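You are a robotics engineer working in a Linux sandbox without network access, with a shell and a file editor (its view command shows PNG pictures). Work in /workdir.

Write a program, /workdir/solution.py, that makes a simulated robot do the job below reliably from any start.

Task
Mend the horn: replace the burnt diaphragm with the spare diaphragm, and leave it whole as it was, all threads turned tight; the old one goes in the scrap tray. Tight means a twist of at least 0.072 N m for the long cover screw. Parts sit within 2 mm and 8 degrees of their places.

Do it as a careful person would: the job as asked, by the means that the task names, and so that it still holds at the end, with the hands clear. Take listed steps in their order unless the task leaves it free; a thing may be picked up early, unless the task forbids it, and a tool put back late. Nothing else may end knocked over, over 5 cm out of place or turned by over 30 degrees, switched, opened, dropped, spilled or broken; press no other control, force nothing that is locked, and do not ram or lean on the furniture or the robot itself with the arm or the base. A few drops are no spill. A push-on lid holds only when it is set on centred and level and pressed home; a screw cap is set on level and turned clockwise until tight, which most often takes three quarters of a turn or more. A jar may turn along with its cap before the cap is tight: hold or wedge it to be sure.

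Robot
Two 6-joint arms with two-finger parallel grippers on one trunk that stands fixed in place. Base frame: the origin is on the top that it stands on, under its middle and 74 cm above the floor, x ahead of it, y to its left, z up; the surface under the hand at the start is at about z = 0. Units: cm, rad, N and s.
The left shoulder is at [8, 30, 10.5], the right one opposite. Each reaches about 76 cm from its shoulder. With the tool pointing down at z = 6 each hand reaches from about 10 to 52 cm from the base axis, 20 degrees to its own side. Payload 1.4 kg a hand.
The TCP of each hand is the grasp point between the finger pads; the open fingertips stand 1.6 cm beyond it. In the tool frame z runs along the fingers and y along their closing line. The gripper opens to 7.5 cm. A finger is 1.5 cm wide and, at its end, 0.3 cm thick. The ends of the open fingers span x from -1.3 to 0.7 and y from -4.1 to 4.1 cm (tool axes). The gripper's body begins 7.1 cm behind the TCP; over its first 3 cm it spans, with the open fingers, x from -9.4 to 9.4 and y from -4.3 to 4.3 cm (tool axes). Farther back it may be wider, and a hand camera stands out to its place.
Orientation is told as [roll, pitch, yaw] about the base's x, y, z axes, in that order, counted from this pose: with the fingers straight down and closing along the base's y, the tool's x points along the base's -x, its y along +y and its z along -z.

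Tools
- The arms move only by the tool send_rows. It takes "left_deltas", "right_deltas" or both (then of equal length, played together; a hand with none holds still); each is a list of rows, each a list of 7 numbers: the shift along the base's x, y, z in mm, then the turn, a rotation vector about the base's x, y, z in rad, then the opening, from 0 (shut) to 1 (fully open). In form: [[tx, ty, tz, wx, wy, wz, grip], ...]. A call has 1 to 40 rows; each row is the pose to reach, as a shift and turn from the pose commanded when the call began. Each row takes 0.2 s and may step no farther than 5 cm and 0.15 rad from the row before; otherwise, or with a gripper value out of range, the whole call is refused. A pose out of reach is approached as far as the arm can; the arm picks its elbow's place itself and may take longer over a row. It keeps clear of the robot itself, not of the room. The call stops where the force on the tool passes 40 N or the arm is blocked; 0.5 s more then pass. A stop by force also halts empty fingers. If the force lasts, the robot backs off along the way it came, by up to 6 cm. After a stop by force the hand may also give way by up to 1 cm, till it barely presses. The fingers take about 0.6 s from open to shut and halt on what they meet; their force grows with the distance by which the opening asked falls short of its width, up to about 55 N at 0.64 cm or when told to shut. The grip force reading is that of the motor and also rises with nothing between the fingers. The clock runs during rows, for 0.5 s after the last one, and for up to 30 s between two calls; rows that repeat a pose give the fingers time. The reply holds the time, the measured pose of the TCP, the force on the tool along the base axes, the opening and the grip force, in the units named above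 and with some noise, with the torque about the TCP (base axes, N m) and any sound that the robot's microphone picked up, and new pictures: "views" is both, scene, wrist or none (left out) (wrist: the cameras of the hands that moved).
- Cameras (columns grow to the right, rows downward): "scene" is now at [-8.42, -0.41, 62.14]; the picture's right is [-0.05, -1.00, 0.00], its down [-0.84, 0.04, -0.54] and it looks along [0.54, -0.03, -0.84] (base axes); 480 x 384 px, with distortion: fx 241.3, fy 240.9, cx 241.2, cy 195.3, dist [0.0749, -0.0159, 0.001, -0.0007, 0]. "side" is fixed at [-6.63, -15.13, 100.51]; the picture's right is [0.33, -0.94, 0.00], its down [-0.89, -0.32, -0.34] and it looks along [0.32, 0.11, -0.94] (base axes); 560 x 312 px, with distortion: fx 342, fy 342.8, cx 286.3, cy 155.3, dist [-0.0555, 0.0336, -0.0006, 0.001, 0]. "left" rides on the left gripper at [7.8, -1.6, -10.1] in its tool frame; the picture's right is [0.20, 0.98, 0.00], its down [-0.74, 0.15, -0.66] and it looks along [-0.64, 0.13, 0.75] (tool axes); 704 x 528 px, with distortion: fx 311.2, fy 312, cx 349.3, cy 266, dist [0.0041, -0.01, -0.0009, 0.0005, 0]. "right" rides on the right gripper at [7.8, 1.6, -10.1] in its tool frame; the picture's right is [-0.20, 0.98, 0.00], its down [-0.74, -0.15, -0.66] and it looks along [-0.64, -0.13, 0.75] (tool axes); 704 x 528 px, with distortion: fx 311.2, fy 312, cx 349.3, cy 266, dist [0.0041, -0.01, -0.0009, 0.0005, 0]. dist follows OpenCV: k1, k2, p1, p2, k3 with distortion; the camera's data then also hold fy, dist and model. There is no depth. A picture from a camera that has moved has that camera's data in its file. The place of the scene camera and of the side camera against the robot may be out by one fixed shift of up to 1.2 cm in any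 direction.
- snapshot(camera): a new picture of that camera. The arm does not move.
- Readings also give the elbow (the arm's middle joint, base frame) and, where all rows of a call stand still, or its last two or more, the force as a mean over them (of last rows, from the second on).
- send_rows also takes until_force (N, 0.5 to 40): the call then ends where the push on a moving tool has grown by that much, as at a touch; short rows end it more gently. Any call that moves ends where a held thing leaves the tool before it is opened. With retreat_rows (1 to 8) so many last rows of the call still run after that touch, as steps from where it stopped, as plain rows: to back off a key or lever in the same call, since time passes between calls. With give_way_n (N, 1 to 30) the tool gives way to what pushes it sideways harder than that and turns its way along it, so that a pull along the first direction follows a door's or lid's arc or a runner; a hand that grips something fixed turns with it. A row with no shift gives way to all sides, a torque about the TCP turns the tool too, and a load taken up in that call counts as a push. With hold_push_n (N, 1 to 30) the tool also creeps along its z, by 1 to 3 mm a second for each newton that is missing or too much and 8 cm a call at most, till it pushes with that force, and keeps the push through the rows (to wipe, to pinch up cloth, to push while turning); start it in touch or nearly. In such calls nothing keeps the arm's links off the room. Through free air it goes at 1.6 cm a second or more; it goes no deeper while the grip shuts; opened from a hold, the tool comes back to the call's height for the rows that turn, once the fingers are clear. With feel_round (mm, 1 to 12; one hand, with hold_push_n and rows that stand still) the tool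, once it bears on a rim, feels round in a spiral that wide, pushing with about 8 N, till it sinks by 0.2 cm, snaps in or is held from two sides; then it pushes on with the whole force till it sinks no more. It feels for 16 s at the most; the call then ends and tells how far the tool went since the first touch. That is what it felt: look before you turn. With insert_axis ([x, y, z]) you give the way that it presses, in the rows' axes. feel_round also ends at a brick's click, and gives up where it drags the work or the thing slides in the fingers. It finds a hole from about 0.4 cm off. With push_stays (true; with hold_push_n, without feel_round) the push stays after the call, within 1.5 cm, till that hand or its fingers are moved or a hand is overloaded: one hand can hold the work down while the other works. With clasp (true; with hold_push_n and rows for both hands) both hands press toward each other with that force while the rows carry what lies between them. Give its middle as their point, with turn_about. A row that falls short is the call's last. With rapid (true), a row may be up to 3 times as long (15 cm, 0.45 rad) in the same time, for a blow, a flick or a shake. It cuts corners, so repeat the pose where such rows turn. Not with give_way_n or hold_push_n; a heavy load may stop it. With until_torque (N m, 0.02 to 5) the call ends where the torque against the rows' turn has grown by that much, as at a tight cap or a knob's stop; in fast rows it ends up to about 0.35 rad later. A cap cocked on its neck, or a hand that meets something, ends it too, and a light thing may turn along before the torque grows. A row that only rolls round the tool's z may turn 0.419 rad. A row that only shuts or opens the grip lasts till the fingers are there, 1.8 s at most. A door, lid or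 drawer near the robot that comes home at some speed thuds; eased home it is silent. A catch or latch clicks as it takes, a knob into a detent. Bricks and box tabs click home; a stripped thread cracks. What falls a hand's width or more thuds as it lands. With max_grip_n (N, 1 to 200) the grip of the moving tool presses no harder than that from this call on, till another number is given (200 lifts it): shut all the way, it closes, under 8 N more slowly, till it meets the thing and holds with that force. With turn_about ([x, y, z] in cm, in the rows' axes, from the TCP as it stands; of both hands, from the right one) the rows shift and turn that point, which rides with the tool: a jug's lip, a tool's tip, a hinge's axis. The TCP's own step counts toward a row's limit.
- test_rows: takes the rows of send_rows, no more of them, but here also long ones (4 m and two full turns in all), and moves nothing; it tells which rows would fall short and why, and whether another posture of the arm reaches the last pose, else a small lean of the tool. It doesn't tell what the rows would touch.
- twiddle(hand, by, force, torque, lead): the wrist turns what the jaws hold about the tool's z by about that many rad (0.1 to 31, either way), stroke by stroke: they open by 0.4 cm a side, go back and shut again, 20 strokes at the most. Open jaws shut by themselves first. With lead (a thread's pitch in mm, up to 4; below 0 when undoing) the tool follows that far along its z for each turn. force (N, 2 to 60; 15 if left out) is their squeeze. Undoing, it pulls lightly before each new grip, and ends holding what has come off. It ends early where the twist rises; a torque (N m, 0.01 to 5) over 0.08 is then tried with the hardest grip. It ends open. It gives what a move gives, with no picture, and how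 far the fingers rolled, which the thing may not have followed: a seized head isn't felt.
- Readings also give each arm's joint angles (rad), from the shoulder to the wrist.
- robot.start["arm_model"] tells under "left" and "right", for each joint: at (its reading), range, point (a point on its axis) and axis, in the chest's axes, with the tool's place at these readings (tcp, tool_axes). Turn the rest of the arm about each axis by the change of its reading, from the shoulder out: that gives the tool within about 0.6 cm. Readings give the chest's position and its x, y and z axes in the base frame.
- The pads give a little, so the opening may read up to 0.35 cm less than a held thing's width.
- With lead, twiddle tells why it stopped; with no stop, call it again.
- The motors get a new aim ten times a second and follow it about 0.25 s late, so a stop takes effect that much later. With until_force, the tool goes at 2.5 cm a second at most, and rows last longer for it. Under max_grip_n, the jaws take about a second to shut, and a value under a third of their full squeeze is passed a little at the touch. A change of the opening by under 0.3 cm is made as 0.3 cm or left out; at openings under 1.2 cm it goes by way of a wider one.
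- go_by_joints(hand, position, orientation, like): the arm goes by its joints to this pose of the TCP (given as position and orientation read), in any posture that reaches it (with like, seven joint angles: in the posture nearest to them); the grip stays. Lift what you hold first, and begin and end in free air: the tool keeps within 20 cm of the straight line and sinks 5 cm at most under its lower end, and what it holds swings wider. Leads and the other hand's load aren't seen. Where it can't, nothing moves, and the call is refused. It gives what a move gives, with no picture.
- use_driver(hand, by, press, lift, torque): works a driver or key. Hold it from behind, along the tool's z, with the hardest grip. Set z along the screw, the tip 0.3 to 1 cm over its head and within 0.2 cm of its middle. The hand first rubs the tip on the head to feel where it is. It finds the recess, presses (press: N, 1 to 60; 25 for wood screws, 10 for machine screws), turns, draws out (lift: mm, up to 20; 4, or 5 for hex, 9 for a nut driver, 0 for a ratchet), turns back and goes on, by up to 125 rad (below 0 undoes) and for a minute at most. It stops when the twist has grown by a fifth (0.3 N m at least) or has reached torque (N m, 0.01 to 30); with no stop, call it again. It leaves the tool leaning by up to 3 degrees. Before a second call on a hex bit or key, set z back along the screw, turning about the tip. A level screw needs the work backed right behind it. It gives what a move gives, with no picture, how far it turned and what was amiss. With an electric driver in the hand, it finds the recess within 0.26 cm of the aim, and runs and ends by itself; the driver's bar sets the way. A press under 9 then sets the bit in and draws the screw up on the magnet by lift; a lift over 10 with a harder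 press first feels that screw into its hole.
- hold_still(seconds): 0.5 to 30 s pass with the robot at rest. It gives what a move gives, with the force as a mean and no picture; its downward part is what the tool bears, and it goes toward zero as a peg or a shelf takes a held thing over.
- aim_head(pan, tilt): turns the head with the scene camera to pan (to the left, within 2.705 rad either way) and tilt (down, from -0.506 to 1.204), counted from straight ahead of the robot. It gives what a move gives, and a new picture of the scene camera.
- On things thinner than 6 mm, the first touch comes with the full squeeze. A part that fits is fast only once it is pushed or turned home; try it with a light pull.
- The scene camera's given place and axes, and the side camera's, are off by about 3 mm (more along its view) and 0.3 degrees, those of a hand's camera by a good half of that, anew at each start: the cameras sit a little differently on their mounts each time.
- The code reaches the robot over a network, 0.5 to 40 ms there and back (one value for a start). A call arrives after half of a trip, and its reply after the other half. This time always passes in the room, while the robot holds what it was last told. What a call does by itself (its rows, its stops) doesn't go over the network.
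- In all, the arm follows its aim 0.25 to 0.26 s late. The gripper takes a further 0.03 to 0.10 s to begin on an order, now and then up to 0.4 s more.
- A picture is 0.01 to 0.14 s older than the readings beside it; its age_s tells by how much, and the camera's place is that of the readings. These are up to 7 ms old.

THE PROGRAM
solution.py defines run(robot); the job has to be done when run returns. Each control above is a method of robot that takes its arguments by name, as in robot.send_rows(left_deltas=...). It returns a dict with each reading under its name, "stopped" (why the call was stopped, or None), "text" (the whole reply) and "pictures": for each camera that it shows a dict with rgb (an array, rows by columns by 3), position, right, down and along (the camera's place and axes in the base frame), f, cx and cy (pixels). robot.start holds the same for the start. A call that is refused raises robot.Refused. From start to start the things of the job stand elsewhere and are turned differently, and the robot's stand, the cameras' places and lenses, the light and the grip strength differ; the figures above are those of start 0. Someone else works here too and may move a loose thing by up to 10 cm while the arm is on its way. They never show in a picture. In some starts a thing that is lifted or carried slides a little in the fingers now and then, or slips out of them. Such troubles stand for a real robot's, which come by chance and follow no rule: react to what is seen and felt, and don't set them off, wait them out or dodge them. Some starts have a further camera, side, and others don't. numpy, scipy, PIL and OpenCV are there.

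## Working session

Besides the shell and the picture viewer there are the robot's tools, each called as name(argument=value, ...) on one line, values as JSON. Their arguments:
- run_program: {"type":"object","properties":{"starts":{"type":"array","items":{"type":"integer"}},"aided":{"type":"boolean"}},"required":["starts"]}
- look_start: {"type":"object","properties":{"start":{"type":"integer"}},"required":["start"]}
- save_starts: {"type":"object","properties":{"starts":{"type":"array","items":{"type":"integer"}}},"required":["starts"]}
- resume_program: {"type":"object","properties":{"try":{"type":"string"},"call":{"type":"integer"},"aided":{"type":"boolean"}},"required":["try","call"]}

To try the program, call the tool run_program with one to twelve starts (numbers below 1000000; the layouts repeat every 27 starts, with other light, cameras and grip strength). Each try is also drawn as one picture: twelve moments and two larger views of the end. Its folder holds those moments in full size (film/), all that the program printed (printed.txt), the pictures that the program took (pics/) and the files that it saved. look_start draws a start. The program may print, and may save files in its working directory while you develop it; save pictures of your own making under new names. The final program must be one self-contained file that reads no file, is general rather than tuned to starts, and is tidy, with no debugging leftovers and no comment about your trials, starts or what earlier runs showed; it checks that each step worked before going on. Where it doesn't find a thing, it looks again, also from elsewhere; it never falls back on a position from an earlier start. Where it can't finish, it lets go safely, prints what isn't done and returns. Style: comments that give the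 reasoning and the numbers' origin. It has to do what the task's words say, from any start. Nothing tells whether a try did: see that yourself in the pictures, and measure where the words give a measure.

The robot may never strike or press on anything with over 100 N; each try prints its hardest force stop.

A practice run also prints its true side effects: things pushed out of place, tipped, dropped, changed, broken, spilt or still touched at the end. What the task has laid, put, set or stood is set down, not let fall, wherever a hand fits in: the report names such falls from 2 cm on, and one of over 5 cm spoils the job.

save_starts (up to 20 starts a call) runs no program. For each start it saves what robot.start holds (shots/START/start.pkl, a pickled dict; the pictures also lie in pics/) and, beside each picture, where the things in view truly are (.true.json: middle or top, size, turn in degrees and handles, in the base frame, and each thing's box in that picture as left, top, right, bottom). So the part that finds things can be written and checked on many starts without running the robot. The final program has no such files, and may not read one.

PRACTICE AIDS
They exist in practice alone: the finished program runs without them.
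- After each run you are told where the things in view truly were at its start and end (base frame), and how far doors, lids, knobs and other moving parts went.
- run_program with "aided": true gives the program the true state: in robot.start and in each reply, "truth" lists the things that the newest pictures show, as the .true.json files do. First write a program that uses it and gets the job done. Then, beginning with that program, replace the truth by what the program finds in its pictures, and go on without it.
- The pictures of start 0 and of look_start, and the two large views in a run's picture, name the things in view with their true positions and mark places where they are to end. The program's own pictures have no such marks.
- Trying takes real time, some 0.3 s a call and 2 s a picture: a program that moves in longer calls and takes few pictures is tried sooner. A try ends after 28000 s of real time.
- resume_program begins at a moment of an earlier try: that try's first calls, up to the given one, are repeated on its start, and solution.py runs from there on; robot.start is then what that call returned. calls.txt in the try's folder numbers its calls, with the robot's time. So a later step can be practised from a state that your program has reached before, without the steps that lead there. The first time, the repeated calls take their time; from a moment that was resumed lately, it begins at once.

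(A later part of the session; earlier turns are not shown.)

run_program(starts=[55,56,57,58,59,60,63,64,72,77,48,65], aided=true)

```text
start 55: the program ran to its end; ended at 174 s after 64 calls; force stops 0; side effects: none; picture: runs/064_start55/film.png
truly, at the start (base frame, cm): spare diaphragm middle [18.3, -1.4, 0.8], turned -55.0 degrees; blue driver cover middle [33.2, -5.0, 9.8], turned -90.0 degrees; scrap top [33.8, 23.0, 0.4], turned -90.0 degrees; way bar (green end pushed in: it drives in; red: o middle [36.8, -36.1, 10.8], slid to -0.5 (shut -0.5, open 0.5); electric cross screwdriver middle [36.6, -36.3, 15.9], turned -66.0 degrees; electric cross screwdriver shaft middle [36.2, -36.4, 5.5], turned to 0.1 degrees (shut 0.0, open 360.0); tool block middle [39.6, -38.9, 3.5], turned -37.0 degrees; scrap tray middle [33.8, 23.0, 1.5], turned -90.0 degrees; pink packing pad middle [23.3, -23.0, 0.4], turned -90.0 degrees; spirit bottle middle [18.3, -33.0, 4.1], turned -91.0 degrees; screw block middle [21.8, 11.0, 1.3], turned -90.0 degrees; speaker horn middle [32.8, -5.0, 4.2], turned -90.0 degrees; leaflet middle [55.0, -6.4, 13.3], turned -89.0 degrees
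truly, at the end (base frame, cm): spare diaphragm middle [18.1, -1.4, 0.8], turned -104.0 degrees; blue driver cover middle [33.2, -5.0, 9.8], turned -90.0 degrees; long cover screw middle [36.9, -5.0, 9.0], turned -90.0 degrees; long cover screw middle [30.8, -1.4, 9.0], turned -90.0 degrees; long cover screw middle [30.8, -8.6, 9.0], turned -90.0 degrees; scrap top [33.8, 23.0, 0.4], turned -90.0 degrees; electric cross screwdriver middle [36.6, -36.3, 15.9], turned -66.0 degrees; way bar (green end pushed in: it drives in; red: o middle [36.8, -36.1, 10.8], slid to -0.5 (shut -0.5, open 0.5); electric cross screwdriver shaft middle [36.2, -36.4, 5.5], turned to 0.1 degrees (shut 0.0, open 360.0); tool block middle [39.6, -38.9, 3.5], turned -37.0 degrees; spirit bottle middle [18.3, -33.0, 4.1], turned -91.0 degrees; pink packing pad middle [23.3, -23.0, 0.4], turned -90.0 degrees; speaker horn middle [32.8, -5.0, 4.2], turned -90.0 degrees; scrap tray middle [33.8, 23.0, 1.5], turned -90.0 degrees; leaflet middle [55.0, -6.4, 13.3], turned -89.0 degrees; screw block middle [21.8, 11.0, 1.3], turned -90.0 degrees
truly, parts that move: way bar (green end pushed in: it drives in; red: o slides from -5 (shut) to 5 (open) mm: -5 at the start, -5 to -5 on the way, -5 at the end; electric cross screwdriver shaft turns from 0 (shut) to 360 (open) degrees: 0.1 at the start, 0.1 to 0.1 on the way, 0.1 at the end
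[end] -0.3
FAILED take the driver GiveUp('the driver could not be gripped')
['main_', 'take_driver']
X 3 M 0 pick False 0 seat False 0 sink 0 run_driver 0 hunt 1

start 56: the program ran to its end; ended at 507 s after 264 calls; force stops 0; side effects: none; picture: runs/064_start56/film.png
truly, at the start (base frame, cm): spare diaphragm middle [28.2, -25.3, 1.4], turned 131.0 degrees; blue driver cover middle [38.2, -10.0, 9.8], turned -90.0 degrees; scrap top [38.8, 18.0, 0.4], turned -90.0 degrees; pink packing pad middle [32.9, -26.0, 0.4], turned -109.0 degrees; way bar (green end pushed in: it drives in; red: o middle [41.6, -44.1, 10.8], slid to -0.5 (shut -0.5, open 0.5); scrap tray middle [38.8, 18.0, 1.5], turned -90.0 degrees; electric cross screwdriver middle [41.5, -44.6, 15.9], turned -13.0 degrees; electric cross screwdriver shaft middle [41.4, -44.6, 5.5], turned to 0.1 degrees (shut 0.0, open 360.0); tool block middle [45.5, -45.6, 3.5], turned -13.0 degrees; cross screwdriver middle [49.5, -46.6, 10.1], turned -13.0 degrees; spirit bottle middle [23.3, -38.0, 4.1], turned -91.0 degrees; speaker horn middle [37.8, -10.0, 4.2], turned -90.0 degrees; leaflet middle [60.9, -10.5, 13.3], turned -90.0 degrees; screw block middle [26.8, 6.0, 1.3], turned -90.0 degrees
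truly, at the end (base frame, cm): spare diaphragm middle [23.3, -13.0, 0.8], turned -106.0 degrees; clamping ring middle [37.8, -10.0, 9.5], turned -90.0 degrees; blue driver cover middle [41.0, 8.3, 2.3], turned 120.0 degrees; long cover screw middle [44.7, 10.6, 1.7], turned -132.0 degrees; burnt diaphragm middle [37.8, -10.0, 8.6], turned -90.0 degrees; scrap top [38.6, 18.8, 0.4], turned -87.0 degrees; spirit bottle middle [23.3, -38.0, 4.1], turned -91.0 degrees; electric cross screwdriver middle [41.3, -44.9, 15.9], turned -13.0 degrees; way bar (green end pushed in: it drives in; red: o middle [41.5, -44.3, 10.9], slid to -0.5 (shut -0.5, open 0.5); electric cross screwdriver shaft middle [41.3, -44.7, 5.5], turned to 14430.3 degrees (shut 0.0, open 360.0); pink packing pad middle [32.9, -26.0, 0.4], turned -109.0 degrees; cross screwdriver middle [49.5, -46.6, 10.1], turned -13.0 degrees; tool block middle [45.5, -45.6, 3.5], turned -13.0 degrees; scrap tray middle [38.6, 18.8, 1.5], turned -87.0 degrees; speaker horn middle [37.8, -10.0, 4.2], turned -90.0 degrees; screw block middle [26.8, 6.0, 1.3], turned -90.0 degrees
truly, parts that move: way bar (green end pushed in: it drives in; red: o slides from -5 (shut) to 5 (open) mm: -5 at the start, -5 to -5 on the way, -5 at the end; electric cross screwdriver shaft turns from 0 (shut) to 360 (open) degrees: 0.1 at the start, 0.1 to 14430.3 on the way, 14430.3 at the end
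[end] -0.1
   !! STOPPED 192 send_rows stopped in row 11 (left hand): the held thing left the tool; the commanded pose is now the measured one
the cover slipped out of the left hand; looking for it
FAILED take off the cover GiveUp('the cover is nowhere to be seen')
['main_', 'open_horn', 'handle', 'persist', 'inspect', 'hunt']
X 12 M 0 pick False 0 seat False 0 sink 3 run_driver 3 hunt 3

start 57: the program ran to its end; ended at 822 s after 480 calls; force stops 0; side effects: none; picture: runs/064_start57/film.png
truly, at the start (base frame, cm): spare diaphragm middle [44.2, -12.4, 0.8], turned 105.0 degrees; blue driver cover middle [33.2, -15.0, 9.8], turned -90.0 degrees; scrap top [33.8, 13.0, 0.4], turned -90.0 degrees; cross screwdriver middle [43.8, -44.3, 10.1], turned 4.0 degrees; way bar (green end pushed in: it drives in; red: o middle [35.4, -44.3, 10.8], slid to -0.5 (shut -0.5, open 0.5); electric cross screwdriver middle [35.5, -44.8, 15.9], turned 4.0 degrees; electric cross screwdriver shaft middle [35.4, -44.9, 5.5], turned to 0.1 degrees (shut 0.0, open 360.0); tool block middle [39.7, -44.6, 3.5], turned 4.0 degrees; speaker horn middle [32.8, -15.0, 4.2], turned -90.0 degrees; scrap tray middle [33.8, 13.0, 1.5], turned -90.0 degrees; pink packing pad middle [23.3, -33.0, 0.4], turned -90.0 degrees; leaflet middle [61.4, -22.2, 13.3], turned -88.0 degrees; spirit bottle middle [18.3, -43.0, 4.1], turned -91.0 degrees; screw block middle [21.8, 1.0, 1.3], turned -90.0 degrees
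truly, at the end (base frame, cm): spare diaphragm middle [32.6, -15.0, 8.6], turned -91.0 degrees; blue driver cover middle [33.0, -15.1, 9.8], turned -92.0 degrees; long cover screw middle [36.7, -15.2, 9.0], turned 101.0 degrees; long cover screw middle [30.7, -11.5, 9.0], turned -119.0 degrees; burnt diaphragm middle [33.8, 13.1, 1.2], turned -62.0 degrees; scrap top [33.8, 13.0, 0.4], turned -90.0 degrees; electric cross screwdriver middle [35.7, -45.2, 15.9], turned 4.0 degrees; way bar (green end pushed in: it drives in; red: o middle [35.6, -45.6, 10.8], slid to 0.5 (shut -0.5, open 0.5); pink packing pad middle [23.3, -33.0, 0.4], turned -90.0 degrees; spirit bottle middle [18.3, -43.0, 4.1], turned -91.0 degrees; cross screwdriver middle [43.8, -44.3, 10.1], turned 4.0 degrees; electric cross screwdriver shaft middle [35.4, -44.9, 5.5], turned to 8117.6 degrees (shut 0.0, open 360.0); speaker horn middle [32.6, -15.1, 4.2], turned -91.0 degrees; tool block middle [39.7, -44.6, 3.5], turned 4.0 degrees; scrap tray middle [33.8, 13.0, 1.5], turned -90.0 degrees; screw block middle [21.8, 1.0, 1.3], turned -90.0 degrees
truly, parts that move: way bar (green end pushed in: it drives in; red: o slides from -5 (shut) to 5 (open) mm: -5 at the start, -5 to 5 on the way, 5 at the end; electric cross screwdriver shaft turns from 0 (shut) to 360 (open) degrees: 0.1 at the start, 0.1 to 14030.7 on the way, 8117.6 at the end
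[end] 1.1
=== DONE call 480 t 822.2 real 1601
X 0 M 0 pick False 0 seat False 0 sink 6 run_driver 6 hunt 0

start 58: the program ran to its end; ended at 121 s after 48 calls; force stops 0; side effects: hn new is still touched; picture: runs/064_start58/film.png
truly, at the start (base frame, cm): spare diaphragm middle [14.6, -21.0, 0.8], turned 101.0 degrees; blue driver cover middle [28.2, -15.0, 9.8], turned -90.0 degrees; long cover screw middle [31.9, -15.0, 9.0], turned -90.0 degrees; scrap top [28.8, 13.0, 0.4], turned -90.0 degrees; leaflet middle [51.2, -16.9, 13.3], turned -97.0 degrees; speaker horn middle [27.8, -15.0, 4.2], turned -90.0 degrees; scrap tray middle [28.8, 13.0, 1.5], turned -90.0 degrees; cross screwdriver middle [42.1, -45.2, 10.1], turned -4.0 degrees; electric cross screwdriver middle [33.9, -44.6, 15.9], turned -4.0 degrees; tool block middle [38.0, -44.9, 3.5], turned -4.0 degrees; pink packing pad middle [18.3, -33.0, 0.4], turned -90.0 degrees; spirit bottle middle [13.3, -43.0, 4.1], turned -91.0 degrees; screw block middle [16.8, 1.0, 1.3], turned -90.0 degrees
truly, at the end (base frame, cm): spare diaphragm middle [12.2, -21.0, 1.0], turned 89.0 degrees; blue driver cover middle [28.2, -15.0, 9.8], turned -90.0 degrees; long cover screw middle [31.9, -15.0, 9.0], turned -90.0 degrees; long cover screw middle [25.8, -11.4, 9.0], turned -90.0 degrees; long cover screw middle [25.8, -18.6, 9.0], turned -90.0 degrees; scrap top [28.8, 13.0, 0.4], turned -90.0 degrees; pink packing pad middle [18.3, -33.0, 0.4], turned -90.0 degrees; speaker horn middle [27.8, -15.0, 4.2], turned -90.0 degrees; spirit bottle middle [13.3, -43.0, 4.1], turned -91.0 degrees; screw block middle [16.8, 1.0, 1.3], turned -90.0 degrees; electric cross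 screwdriver shaft middle [33.8, -44.6, 5.5], turned to 0.1 degrees (shut 0.0, open 360.0); way bar (green end pushed in: it drives in; red: o middle [33.9, -44.1, 10.8], slid to -0.5 (shut -0.5, open 0.5); electric cross screwdriver middle [33.9, -44.6, 15.9], turned -4.0 degrees; tool block middle [38.0, -44.9, 3.5], turned -4.0 degrees; scrap tray middle [28.8, 13.0, 1.5], turned -90.0 degrees; leaflet middle [51.2, -16.9, 13.3], turned -97.0 degrees
truly, parts that move: way bar (green end pushed in: it drives in; red: o slides from -5 (shut) to 5 (open) mm: -5 at the start, -5 to -5 on the way, -5 at the end; electric cross screwdriver shaft turns from 0 (shut) to 360 (open) degrees: 0.1 at the start, 0.1 to 0.1 on the way, 0.1 at the end
[end] -0.8
FAILED lay the spare diaphragm ready GiveUp('the right arm is held up on its way')
['main_', '<lambda>', 'persist', 'make_ready', 'park_part', 'set_down', 'travel']
X 1 M 1 pick False 0 seat False 0 sink 0 run_driver 0 hunt 0

start 59: the program ran to its end; ended at 836 s after 506 calls; force stops 0; side effects: none; picture: runs/064_start59/film.png
truly, at the start (base frame, cm): spare diaphragm middle [40.4, -26.7, 0.8], turned 146.0 degrees; blue driver cover middle [38.2, -10.0, 9.8], turned -90.0 degrees; scrap top [38.8, 18.0, 0.4], turned -90.0 degrees; cross screwdriver middle [41.0, -39.4, 10.1], turned 13.0 degrees; way bar (green end pushed in: it drives in; red: o middle [32.8, -40.7, 10.8], slid to -0.5 (shut -0.5, open 0.5); tool block middle [37.0, -40.3, 3.5], turned 13.0 degrees; electric cross screwdriver middle [32.9, -41.1, 15.9], turned 13.0 degrees; electric cross screwdriver shaft middle [32.9, -41.2, 5.5], turned to 0.1 degrees (shut 0.0, open 360.0); scrap tray middle [38.8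, 18.0, 1.5], turned -90.0 degrees; pink packing pad middle [28.3, -28.0, 0.4], turned -90.0 degrees; spirit bottle middle [23.3, -38.0, 4.1], turned -91.0 degrees; speaker horn middle [37.8, -10.0, 4.2], turned -90.0 degrees; leaflet middle [63.5, -15.4, 13.3], turned -95.0 degrees; screw block middle [26.8, 6.0, 1.3], turned -90.0 degrees
truly, at the end (base frame, cm): spare diaphragm middle [37.7, -10.0, 8.6], turned -90.0 degrees; blue driver cover middle [38.1, -10.0, 9.8], turned -90.0 degrees; long cover screw middle [41.8, -10.1, 9.0], turned -32.0 degrees; long cover screw middle [35.7, -6.4, 9.0], turned 38.0 degrees; long cover screw middle [35.5, -13.5, 9.0], turned -47.0 degrees; burnt diaphragm middle [38.7, 18.1, 1.2], turned -57.0 degrees; scrap top [38.9, 18.0, 0.4], turned -90.0 degrees; electric cross screwdriver middle [32.9, -41.5, 15.9], turned 13.0 degrees; way bar (green end pushed in: it drives in; red: o middle [33.0, -41.9, 10.8], slid to 0.5 (shut -0.5, open 0.5); cross screwdriver middle [41.0, -39.4, 10.1], turned 13.0 degrees; spirit bottle middle [23.3, -38.0, 4.1], turned -91.0 degrees; electric cross screwdriver shaft middle [32.8, -41.3, 5.5], turned to 9264.7 degrees (shut 0.0, open 360.0); pink packing pad middle [28.3, -28.0, 0.4], turned -90.0 degrees; tool block middle [37.0, -40.3, 3.5], turned 13.0 degrees; scrap tray middle [38.9, 18.0, 1.5], turned -90.0 degrees; speaker horn middle [37.7, -10.0, 4.2], turned -91.0 degrees
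truly, parts that move: way bar (green end pushed in: it drives in; red: o slides from -5 (shut) to 5 (open) mm: -5 at the start, -5 to 5 on the way, 5 at the end; electric cross screwdriver shaft turns from 0 (shut) to 360 (open) degrees: 0.1 at the start, 0.1 to 15066 on the way, 9264.7 at the end
[end] 0.1
=== DONE call 506 t 835.9 real 1611
X 0 M 0 pick False 0 seat False 0 sink 6 run_driver 6 hunt 0

start 60: the program ran to its end; ended at 1185 s after 733 calls; force stops 0; side effects: hn drivers power is still touched; picture: runs/064_start60/film.png
truly, at the start (base frame, cm): spare diaphragm middle [25.5, -8.3, 0.8], turned 79.0 degrees; blue driver cover middle [38.2, -10.0, 9.8], turned -90.0 degrees; long cover screw middle [41.9, -10.0, 9.0], turned -90.0 degrees; long cover screw middle [35.8, -13.6, 9.0], turned -90.0 degrees; scrap top [38.8, 18.0, 0.4], turned -90.0 degrees; speaker horn middle [37.8, -10.0, 4.2], turned -90.0 degrees; way bar (green end pushed in: it drives in; red: o middle [42.6, -36.1, 10.8], slid to -0.5 (shut -0.5, open 0.5); scrap tray middle [38.8, 18.0, 1.5], turned -90.0 degrees; electric cross screwdriver middle [42.8, -36.5, 15.9], turned 26.0 degrees; cross screwdriver middle [50.3, -33.0, 10.1], turned 26.0 degrees; electric cross screwdriver shaft middle [42.8, -36.6, 5.5], turned to 0.1 degrees (shut 0.0, open 360.0); pink packing pad middle [28.3, -28.0, 0.4], turned -90.0 degrees; tool block middle [46.6, -34.8, 3.5], turned 26.0 degrees; spirit bottle middle [23.3, -38.0, 4.1], turned -91.0 degrees; screw block middle [26.8, 6.0, 1.3], turned -90.0 degrees; leaflet middle [66.8, -1.6, 13.3], turned -91.0 degrees
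truly, at the end (base frame, cm): spare diaphragm middle [38.0, -7.4, 8.6], turned -129.0 degrees; blue driver cover middle [38.3, -7.6, 9.8], turned -130.0 degrees; long cover screw middle [41.2, -9.9, 9.0], turned -143.0 degrees; long cover screw middle [38.7, -3.3, 9.4], turned -177.0 degrees; long cover screw middle [34.2, -8.8, 9.0], turned -67.0 degrees; burnt diaphragm middle [38.3, 18.5, 1.2], turned -57.0 degrees; scrap top [38.8, 18.0, 0.4], turned -90.0 degrees; electric cross screwdriver middle [36.5, -3.6, 27.3], turned 40.0 degrees; way bar (green end pushed in: it drives in; red: o middle [36.9, -4.0, 22.3], slid to 0.5 (shut -0.5, open 0.5); electric cross screwdriver shaft middle [36.6, -3.5, 16.9], turned to 11159.0 degrees (shut 0.0, open 360.0); screw block middle [26.8, 6.0, 1.3], turned -90.0 degrees; scrap tray middle [38.8, 18.0, 1.5], turned -90.0 degrees; speaker horn middle [38.0, -7.3, 4.2], turned -129.0 degrees; leaflet middle [66.8, -1.6, 13.3], turned -91.0 degrees; cross screwdriver middle [50.3, -33.0, 10.1], turned 26.0 degrees; pink packing pad middle [28.3, -28.0, 0.4], turned -90.0 degrees
truly, parts that move: way bar (green end pushed in: it drives in; red: o slides from -5 (shut) to 5 (open) mm: -5 at the start, -5 to 5 on the way, 5 at the end; electric cross screwdriver shaft turns from 0 (shut) to 360 (open) degrees: 0.1 at the start, 0.1 to 15127.8 on the way, 11159 at the end
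[end] 0.2
FAILED tighten the cover screws GiveUp('screw 2 could not be turned')
['main_', '<lambda>', 'drive_all', 'drive']
X 2 M 2 pick False 1 seat False 2 sink 15 run_driver 5 hunt 0

start 63: the program ran to its end; ended at 1033 s after 672 calls; force stops 0; side effects: hn drivers power is still touched; picture: runs/064_start63/film.png
truly, at the start (base frame, cm): spare diaphragm middle [40.1, -13.5, 0.8], turned -74.0 degrees; blue driver cover middle [28.2, -10.0, 9.8], turned -90.0 degrees; scrap top [28.8, 18.0, 0.4], turned -90.0 degrees; cross screwdriver middle [32.8, -46.6, 10.1], turned -29.0 degrees; scrap tray middle [28.8, 18.0, 1.5], turned -90.0 degrees; tool block middle [29.2, -44.6, 3.5], turned -29.0 degrees; leaflet middle [57.0, -12.4, 13.3], turned -87.0 degrees; speaker horn middle [27.8, -10.0, 4.2], turned -90.0 degrees; pink packing pad middle [18.3, -28.0, 0.4], turned -90.0 degrees; spirit bottle middle [13.3, -38.0, 4.1], turned -91.0 degrees; screw block middle [16.8, 6.0, 1.3], turned -90.0 degrees
truly, at the end (base frame, cm): spare diaphragm middle [27.5, -10.0, 8.6], turned -92.0 degrees; blue driver cover middle [27.9, -10.1, 9.8], turned -91.0 degrees; long cover screw middle [31.6, -10.3, 9.0], turned -57.0 degrees; long cover screw middle [25.6, -6.5, 9.0], turned 87.0 degrees; burnt diaphragm middle [29.1, 17.9, 1.2], turned -56.0 degrees; scrap top [28.9, 18.0, 0.4], turned -90.0 degrees; electric cross screwdriver middle [26.9, -43.7, 22.9], turned -30.0 degrees; way bar (green end pushed in: it drives in; red: o middle [27.3, -44.5, 17.9], slid to 0.5 (shut -0.5, open 0.5); electric cross screwdriver shaft middle [28.2, -44.4, 12.6], turned to 3729.9 degrees (shut 0.0, open 360.0); cross screwdriver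 middle [32.4, -46.3, 10.1], turned -29.0 degrees; tool block middle [28.8, -44.4, 3.5], turned -29.0 degrees; spirit bottle middle [13.3, -38.0, 4.1], turned -91.0 degrees; pink packing pad middle [18.3, -28.0, 0.4], turned -90.0 degrees; scrap tray middle [28.9, 18.0, 1.5], turned -90.0 degrees; screw block middle [16.8, 6.0, 1.3], turned -90.0 degrees; speaker horn middle [27.5, -10.1, 4.2], turned -92.0 degrees
truly, parts that move: way bar (green end pushed in: it drives in; red: o slides from -5 (shut) to 5 (open) mm: -5 at the start, -5 to 5 on the way, 5 at the end; electric cross screwdriver shaft turns from 0 (shut) to 360 (open) degrees: 0.1 at the start, 0.1 to 13798.4 on the way, 3729.9 at the end
[end] -0.9
FAILED put the driver back GiveUp('the hole in the tool block was not found')
['main_', 'return_driver']
X 0 M 2 pick False 0 seat False 1 sink 6 run_driver 6 hunt 0

start 64: the program ran to its end; ended at 666 s after 405 calls; force stops 0; side effects: hn ring on the floor; hn drivers power is still touched; picture: runs/064_start64/film.png
truly, at the start (base frame, cm): spare diaphragm middle [47.8, -8.3, 0.8], turned 86.0 degrees; blue driver cover middle [33.2, -15.0, 9.8], turned -90.0 degrees; long cover screw middle [36.9, -15.0, 9.0], turned -90.0 degrees; scrap top [33.8, 13.0, 0.4], turned -90.0 degrees; speaker horn middle [32.8, -15.0, 4.2], turned -90.0 degrees; cross screwdriver middle [45.6, -37.6, 10.1], turned 15.0 degrees; way bar (green end pushed in: it drives in; red: o middle [37.5, -39.2, 10.8], slid to -0.5 (shut -0.5, open 0.5); electric cross screwdriver middle [37.6, -39.7, 15.9], turned 15.0 degrees; tool block middle [41.7, -38.7, 3.5], turned 15.0 degrees; electric cross screwdriver shaft middle [37.6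, -39.8, 5.5], turned to 0.1 degrees (shut 0.0, open 360.0); scrap tray middle [33.8, 13.0, 1.5], turned -90.0 degrees; pink packing pad middle [23.3, -33.0, 0.4], turned -90.0 degrees; leaflet middle [63.2, -15.0, 13.3], turned -90.0 degrees; spirit bottle middle [18.3, -43.0, 4.1], turned -91.0 degrees; screw block middle [21.8, 1.0, 1.3], turned -90.0 degrees
truly, at the end (base frame, cm): spare diaphragm middle [24.5, -26.5, 0.8], turned -23.0 degrees; blue driver cover middle [36.8, -0.6, 2.0], turned -76.0 degrees; long cover screw middle [40.3, 0.3, 1.7], turned -40.0 degrees; long cover screw middle [35.2, -4.6, 1.7], turned 57.0 degrees; burnt diaphragm middle [34.2, 12.8, 1.2], turned -62.0 degrees; scrap top [33.8, 13.0, 0.4], turned -90.0 degrees; electric cross screwdriver middle [25.7, -32.9, 29.7], turned -8.0 degrees; way bar (green end pushed in: it drives in; red: o middle [25.9, -32.4, 24.7], slid to -0.5 (shut -0.5, open 0.5); electric cross screwdriver shaft middle [25.9, -32.9, 19.4], turned to 14490.1 degrees (shut 0.0, open 360.0); speaker horn middle [32.8, -15.0, 4.2], turned -90.0 degrees; screw block middle [21.8, 1.0, 1.3], turned -90.0 degrees; scrap tray middle [33.8, 13.0, 1.5], turned -90.0 degrees; cross screwdriver middle [45.6, -37.6, 10.1], turned 15.0 degrees; spirit bottle middle [18.3, -43.0, 4.1], turned -91.0 degrees; pink packing pad middle [23.2, -33.9, 0.4], turned -91.0 degrees; tool block middle [41.7, -38.7, 3.5], turned 15.0 degrees
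truly, parts that move: way bar (green end pushed in: it drives in; red: o slides from -5 (shut) to 5 (open) mm: -5 at the start, -5 to -5 on the way, -5 at the end; electric cross screwdriver shaft turns from 0 (shut) to 360 (open) degrees: 0.1 at the start, 0.1 to 14490.1 on the way, 14490.1 at the end
[end] -0.2
FAILED put in the ring GiveUp('the ring could not be moved')
['main_', '<lambda>', 'handle', 'persist']
X 5 M 5 pick False 6 seat False 1 sink 3 run_driver 3 hunt 0

start 72: the program ran to its end; ended at 975 s after 617 calls; force stops 0; side effects: none; picture: runs/064_start72/film.png
truly, at the start (base frame, cm): spare diaphragm middle [16.3, -18.8, 1.6], turned -102.0 degrees; blue driver cover middle [33.2, -5.0, 9.8], turned -90.0 degrees; scrap top [33.8, 23.0, 0.4], turned -90.0 degrees; scrap tray middle [33.8, 23.0, 1.5], turned -90.0 degrees; way bar (green end pushed in: it drives in; red: o middle [39.7, -37.6, 10.8], slid to -0.5 (shut -0.5, open 0.5); electric cross screwdriver middle [39.5, -38.0, 15.9], turned -22.0 degrees; electric cross screwdriver shaft middle [39.4, -38.1, 5.5], turned to 0.1 degrees (shut 0.0, open 360.0); speaker horn middle [32.8, -5.0, 4.2], turned -90.0 degrees; tool block middle [43.3, -39.7, 3.5], turned -22.0 degrees; cross screwdriver middle [47.2, -41.2, 10.1], turned -22.0 degrees; spirit bottle middle [18.3, -33.0, 4.1], turned -91.0 degrees; pink packing pad middle [14.8, -15.7, 0.4], turned -113.0 degrees; screw block middle [21.8, 11.0, 1.3], turned -90.0 degrees; leaflet middle [57.8, 2.1, 13.3], turned -82.0 degrees
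truly, at the end (base frame, cm): spare diaphragm middle [32.7, -5.0, 8.6], turned -90.0 degrees; blue driver cover middle [33.0, -5.0, 9.8], turned -91.0 degrees; long cover screw middle [36.8, -5.1, 9.0], turned -45.0 degrees; long cover screw middle [30.7, -1.5, 9.0], turned 78.0 degrees; burnt diaphragm middle [34.0, 23.2, 1.2], turned -50.0 degrees; scrap top [33.8, 23.0, 0.4], turned -90.0 degrees; electric cross screwdriver middle [39.1, -38.2, 15.9], turned -22.0 degrees; way bar (green end pushed in: it drives in; red: o middle [39.0, -38.6, 10.8], slid to 0.5 (shut -0.5, open 0.5); spirit bottle middle [18.3, -33.0, 4.1], turned -91.0 degrees; scrap tray middle [33.8, 23.0, 1.5], turned -90.0 degrees; electric cross screwdriver shaft middle [39.3, -38.1, 5.5], turned to 8573.5 degrees (shut 0.0, open 360.0); cross screwdriver middle [47.1, -41.2, 10.1], turned -22.0 degrees; screw block middle [21.8, 11.0, 1.3], turned -90.0 degrees; pink packing pad middle [14.8, -15.7, 0.4], turned -113.0 degrees; tool block middle [43.3, -39.7, 3.5], turned -22.0 degrees; speaker horn middle [32.7, -5.1, 4.2], turned -91.0 degrees
truly, parts that move: way bar (green end pushed in: it drives in; red: o slides from -5 (shut) to 5 (open) mm: -5 at the start, -5 to 5 on the way, 5 at the end; electric cross screwdriver shaft turns from 0 (shut) to 360 (open) degrees: 0.1 at the start, 0.1 to 14477.9 on the way, 8573.5 at the end
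[end] -1.4
   !! STOPPED 277 send_rows stopped in row 7 (left hand): the held thing left the tool; the commanded pose is now the measured one
the ring slipped out of the left hand; looking for it
   !! STOPPED 436 send_rows stopped in row 8 (left hand): the held thing left the tool; the commanded pose is now the measured one
the cover slipped out of the left hand; looking for it
=== DONE call 617 t 975.3 real 1896
X 1 M 1 pick False 0 seat False 0 sink 7 run_driver 6 hunt 1

start 77: the program ran to its end; ended at 1000 s after 608 calls; force stops 0; side effects: none; picture: runs/064_start77/film.png
truly, at the start (base frame, cm): spare diaphragm middle [13.4, -6.5, 1.4], turned 23.0 degrees; blue driver cover middle [33.2, -5.0, 9.8], turned -90.0 degrees; scrap top [33.8, 23.0, 0.4], turned -90.0 degrees; way bar (green end pushed in: it drives in; red: o middle [33.9, -39.3, 10.8], slid to -0.5 (shut -0.5, open 0.5); electric cross screwdriver middle [33.8, -39.7, 15.9], turned -20.0 degrees; cross screwdriver middle [41.5, -42.7, 10.1], turned -20.0 degrees; electric cross screwdriver shaft middle [33.7, -39.8, 5.5], turned to 0.1 degrees (shut 0.0, open 360.0); scrap tray middle [33.8, 23.0, 1.5], turned -90.0 degrees; tool block middle [37.6, -41.2, 3.5], turned -20.0 degrees; spirit bottle middle [18.3, -33.0, 4.1], turned -91.0 degrees; speaker horn middle [32.8, -5.0, 4.2], turned -90.0 degrees; leaflet middle [58.1, 8.6, 13.3], turned -91.0 degrees; screw block middle [21.8, 11.0, 1.3], turned -90.0 degrees; pink packing pad middle [17.9, -9.0, 0.4], turned -65.0 degrees
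truly, at the end (base frame, cm): spare diaphragm middle [32.2, -5.3, 8.6], turned -99.0 degrees; blue driver cover middle [32.7, -5.3, 9.8], turned -98.0 degrees; long cover screw middle [36.3, -5.8, 9.0], turned -133.0 degrees; long cover screw middle [30.7, -1.4, 9.0], turned 177.0 degrees; long cover screw middle [29.7, -8.4, 9.0], turned -86.0 degrees; burnt diaphragm middle [33.7, 23.4, 1.2], turned -50.0 degrees; scrap top [33.8, 23.0, 0.4], turned -90.0 degrees; electric cross screwdriver middle [33.7, -40.1, 15.9], turned -20.0 degrees; way bar (green end pushed in: it drives in; red: o middle [33.5, -40.4, 10.8], slid to 0.5 (shut -0.5, open 0.5); spirit bottle middle [18.3, -33.0, 4.1], turned -91.0 degrees; electric cross screwdriver shaft middle [33.6, -39.8, 5.5], turned to 7414.8 degrees (shut 0.0, open 360.0); cross screwdriver middle [41.5, -42.7, 10.1], turned -20.0 degrees; scrap tray middle [33.8, 23.0, 1.5], turned -90.0 degrees; tool block middle [37.6, -41.2, 3.5], turned -20.0 degrees; screw block middle [21.8, 11.0, 1.3], turned -90.0 degrees; pink packing pad middle [17.9, -9.0, 0.4], turned -65.0 degrees
truly, parts that move: way bar (green end pushed in: it drives in; red: o slides from -5 (shut) to 5 (open) mm: -5 at the start, -5 to 5 on the way, 5 at the end; electric cross screwdriver shaft turns from 0 (shut) to 360 (open) degrees: 0.1 at the start, 0.1 to 13293.9 on the way, 7414.8 at the end
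[end] -0.7
=== DONE call 608 t 999.8 real 1989
X 0 M 2 pick False 0 seat False 0 sink 11 run_driver 6 hunt 0

start 48: the program ran to its end; ended at 768 s after 453 calls; force stops 0; side effects: none; picture: runs/064_start48/film.png
truly, at the start (base frame, cm): spare diaphragm middle [19.5, -12.7, 0.8], turned -147.0 degrees; blue driver cover middle [38.2, -10.0, 9.8], turned -90.0 degrees; long cover screw middle [41.9, -10.0, 9.0], turned -90.0 degrees; long cover screw middle [35.8, -13.6, 9.0], turned -90.0 degrees; scrap top [38.8, 18.0, 0.4], turned -90.0 degrees; way bar (green end pushed in: it drives in; red: o middle [41.7, -33.0, 10.8], slid to -0.5 (shut -0.5, open 0.5); electric cross screwdriver middle [41.6, -33.4, 15.9], turned -20.0 degrees; electric cross screwdriver shaft middle [41.5, -33.5, 5.5], turned to 0.1 degrees (shut 0.0, open 360.0); speaker horn middle [37.8, -10.0, 4.2], turned -90.0 degrees; scrap tray middle [38.8, 18.0, 1.5], turned -90.0 degrees; tool block middle [45.4, -34.9, 3.5], turned -20.0 degrees; pink packing pad middle [28.3, -28.0, 0.4], turned -90.0 degrees; cross screwdriver middle [49.3, -36.3, 10.1], turned -20.0 degrees; spirit bottle middle [23.3, -38.0, 4.1], turned -91.0 degrees; screw block middle [26.8, 6.0, 1.3], turned -90.0 degrees; leaflet middle [68.2, -10.0, 13.3], turned -90.0 degrees
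truly, at the end (base frame, cm): spare diaphragm middle [37.7, -10.1, 8.6], turned -91.0 degrees; blue driver cover middle [38.1, -10.0, 9.8], turned -90.0 degrees; long cover screw middle [41.8, -10.1, 9.0], turned -11.0 degrees; long cover screw middle [35.7, -6.5, 9.0], turned 96.0 degrees; long cover screw middle [35.6, -13.6, 9.0], turned -34.0 degrees; burnt diaphragm middle [39.4, 17.8, 1.2], turned -59.0 degrees; scrap top [38.9, 18.0, 0.4], turned -90.0 degrees; electric cross screwdriver middle [41.6, -33.7, 15.9], turned -20.0 degrees; way bar (green end pushed in: it drives in; red: o middle [41.4, -34.1, 10.8], slid to 0.5 (shut -0.5, open 0.5); spirit bottle middle [23.3, -38.0, 4.1], turned -91.0 degrees; pink packing pad middle [28.3, -28.0, 0.4], turned -90.0 degrees; electric cross screwdriver shaft middle [41.5, -33.6, 5.5], turned to 7933.0 degrees (shut 0.0, open 360.0); cross screwdriver middle [49.3, -36.3, 10.1], turned -20.0 degrees; scrap tray middle [38.9, 18.0, 1.5], turned -90.0 degrees; tool block middle [45.4, -34.9, 3.5], turned -20.0 degrees; speaker horn middle [37.7, -10.1, 4.2], turned -91.0 degrees
truly, parts that move: way bar (green end pushed in: it drives in; red: o slides from -5 (shut) to 5 (open) mm: -5 at the start, -5 to 5 on the way, 5 at the end; electric cross screwdriver shaft turns from 0 (shut) to 360 (open) degrees: 0.1 at the start, 0.1 to 13844.1 on the way, 7933 at the end
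[end] 0.1
=== DONE call 453 t 768.0 real 1556
X 0 M 1 pick False 0 seat False 0 sink 6 run_driver 6 hunt 0

start 65: the program ran to its end; ended at 866 s after 510 calls; force stops 0; side effects: none; picture: runs/064_start65/film.png
truly, at the start (base frame, cm): spare diaphragm middle [20.1, -10.7, 1.6], turned -167.0 degrees; blue driver cover middle [33.2, 5.0, 9.8], turned -90.0 degrees; scrap top [33.8, 33.0, 0.4], turned -90.0 degrees; scrap tray middle [33.8, 33.0, 1.5], turned -90.0 degrees; way bar (green end pushed in: it drives in; red: o middle [40.6, -23.9, 10.8], slid to -0.5 (shut -0.5, open 0.5); electric cross screwdriver middle [40.6, -24.3, 15.9], turned -12.0 degrees; electric cross screwdriver shaft middle [40.5, -24.4, 5.5], turned to 0.1 degrees (shut 0.0, open 360.0); spirit bottle middle [18.3, -23.0, 4.1], turned -91.0 degrees; tool block middle [44.6, -25.3, 3.5], turned -12.0 degrees; cross screwdriver middle [48.6, -26.2, 10.1], turned -12.0 degrees; screw block middle [21.8, 21.0, 1.3], turned -90.0 degrees; leaflet middle [57.8, 13.8, 13.3], turned -83.0 degrees; speaker horn middle [32.8, 5.0, 4.2], turned -90.0 degrees; pink packing pad middle [17.5, -12.4, 0.4], turned -121.0 degrees
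truly, at the end (base frame, cm): spare diaphragm middle [32.7, 5.0, 8.6], turned -90.0 degrees; blue driver cover middle [33.2, 5.0, 9.8], turned -90.0 degrees; long cover screw middle [36.8, 4.9, 9.0], turned -81.0 degrees; long cover screw middle [30.7, 8.5, 9.0], turned 15.0 degrees; long cover screw middle [30.6, 1.4, 9.0], turned 61.0 degrees; burnt diaphragm middle [33.9, 33.3, 1.2], turned -32.0 degrees; scrap top [33.9, 33.0, 0.4], turned -90.0 degrees; electric cross screwdriver middle [40.7, -24.3, 15.9], turned -11.0 degrees; way bar (green end pushed in: it drives in; red: o middle [40.5, -24.8, 10.9], slid to 0.5 (shut -0.5, open 0.5); spirit bottle middle [18.3, -23.0, 4.1], turned -91.0 degrees; screw block middle [21.8, 21.0, 1.3], turned -90.0 degrees; electric cross screwdriver shaft middle [40.5, -24.4, 5.5], turned to 8049.9 degrees (shut 0.0, open 360.0); scrap tray middle [33.9, 33.0, 1.5], turned -90.0 degrees; cross screwdriver middle [48.6, -26.2, 10.1], turned -12.0 degrees; tool block middle [44.6, -25.3, 3.5], turned -12.0 degrees; pink packing pad middle [17.4, -12.4, 0.4], turned -121.0 degrees
truly, parts that move: way bar (green end pushed in: it drives in; red: o slides from -5 (shut) to 5 (open) mm: -5 at the start, -5 to 5 on the way, 5 at the end; electric cross screwdriver shaft turns from 0 (shut) to 360 (open) degrees: 0.1 at the start, 0.1 to 13913.8 on the way, 8049.9 at the end
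[end] -0.7
=== DONE call 510 t 866.2 real 1697
X 1 M 0 pick False 0 seat False 1 sink 6 run_driver 6 hunt 0
```

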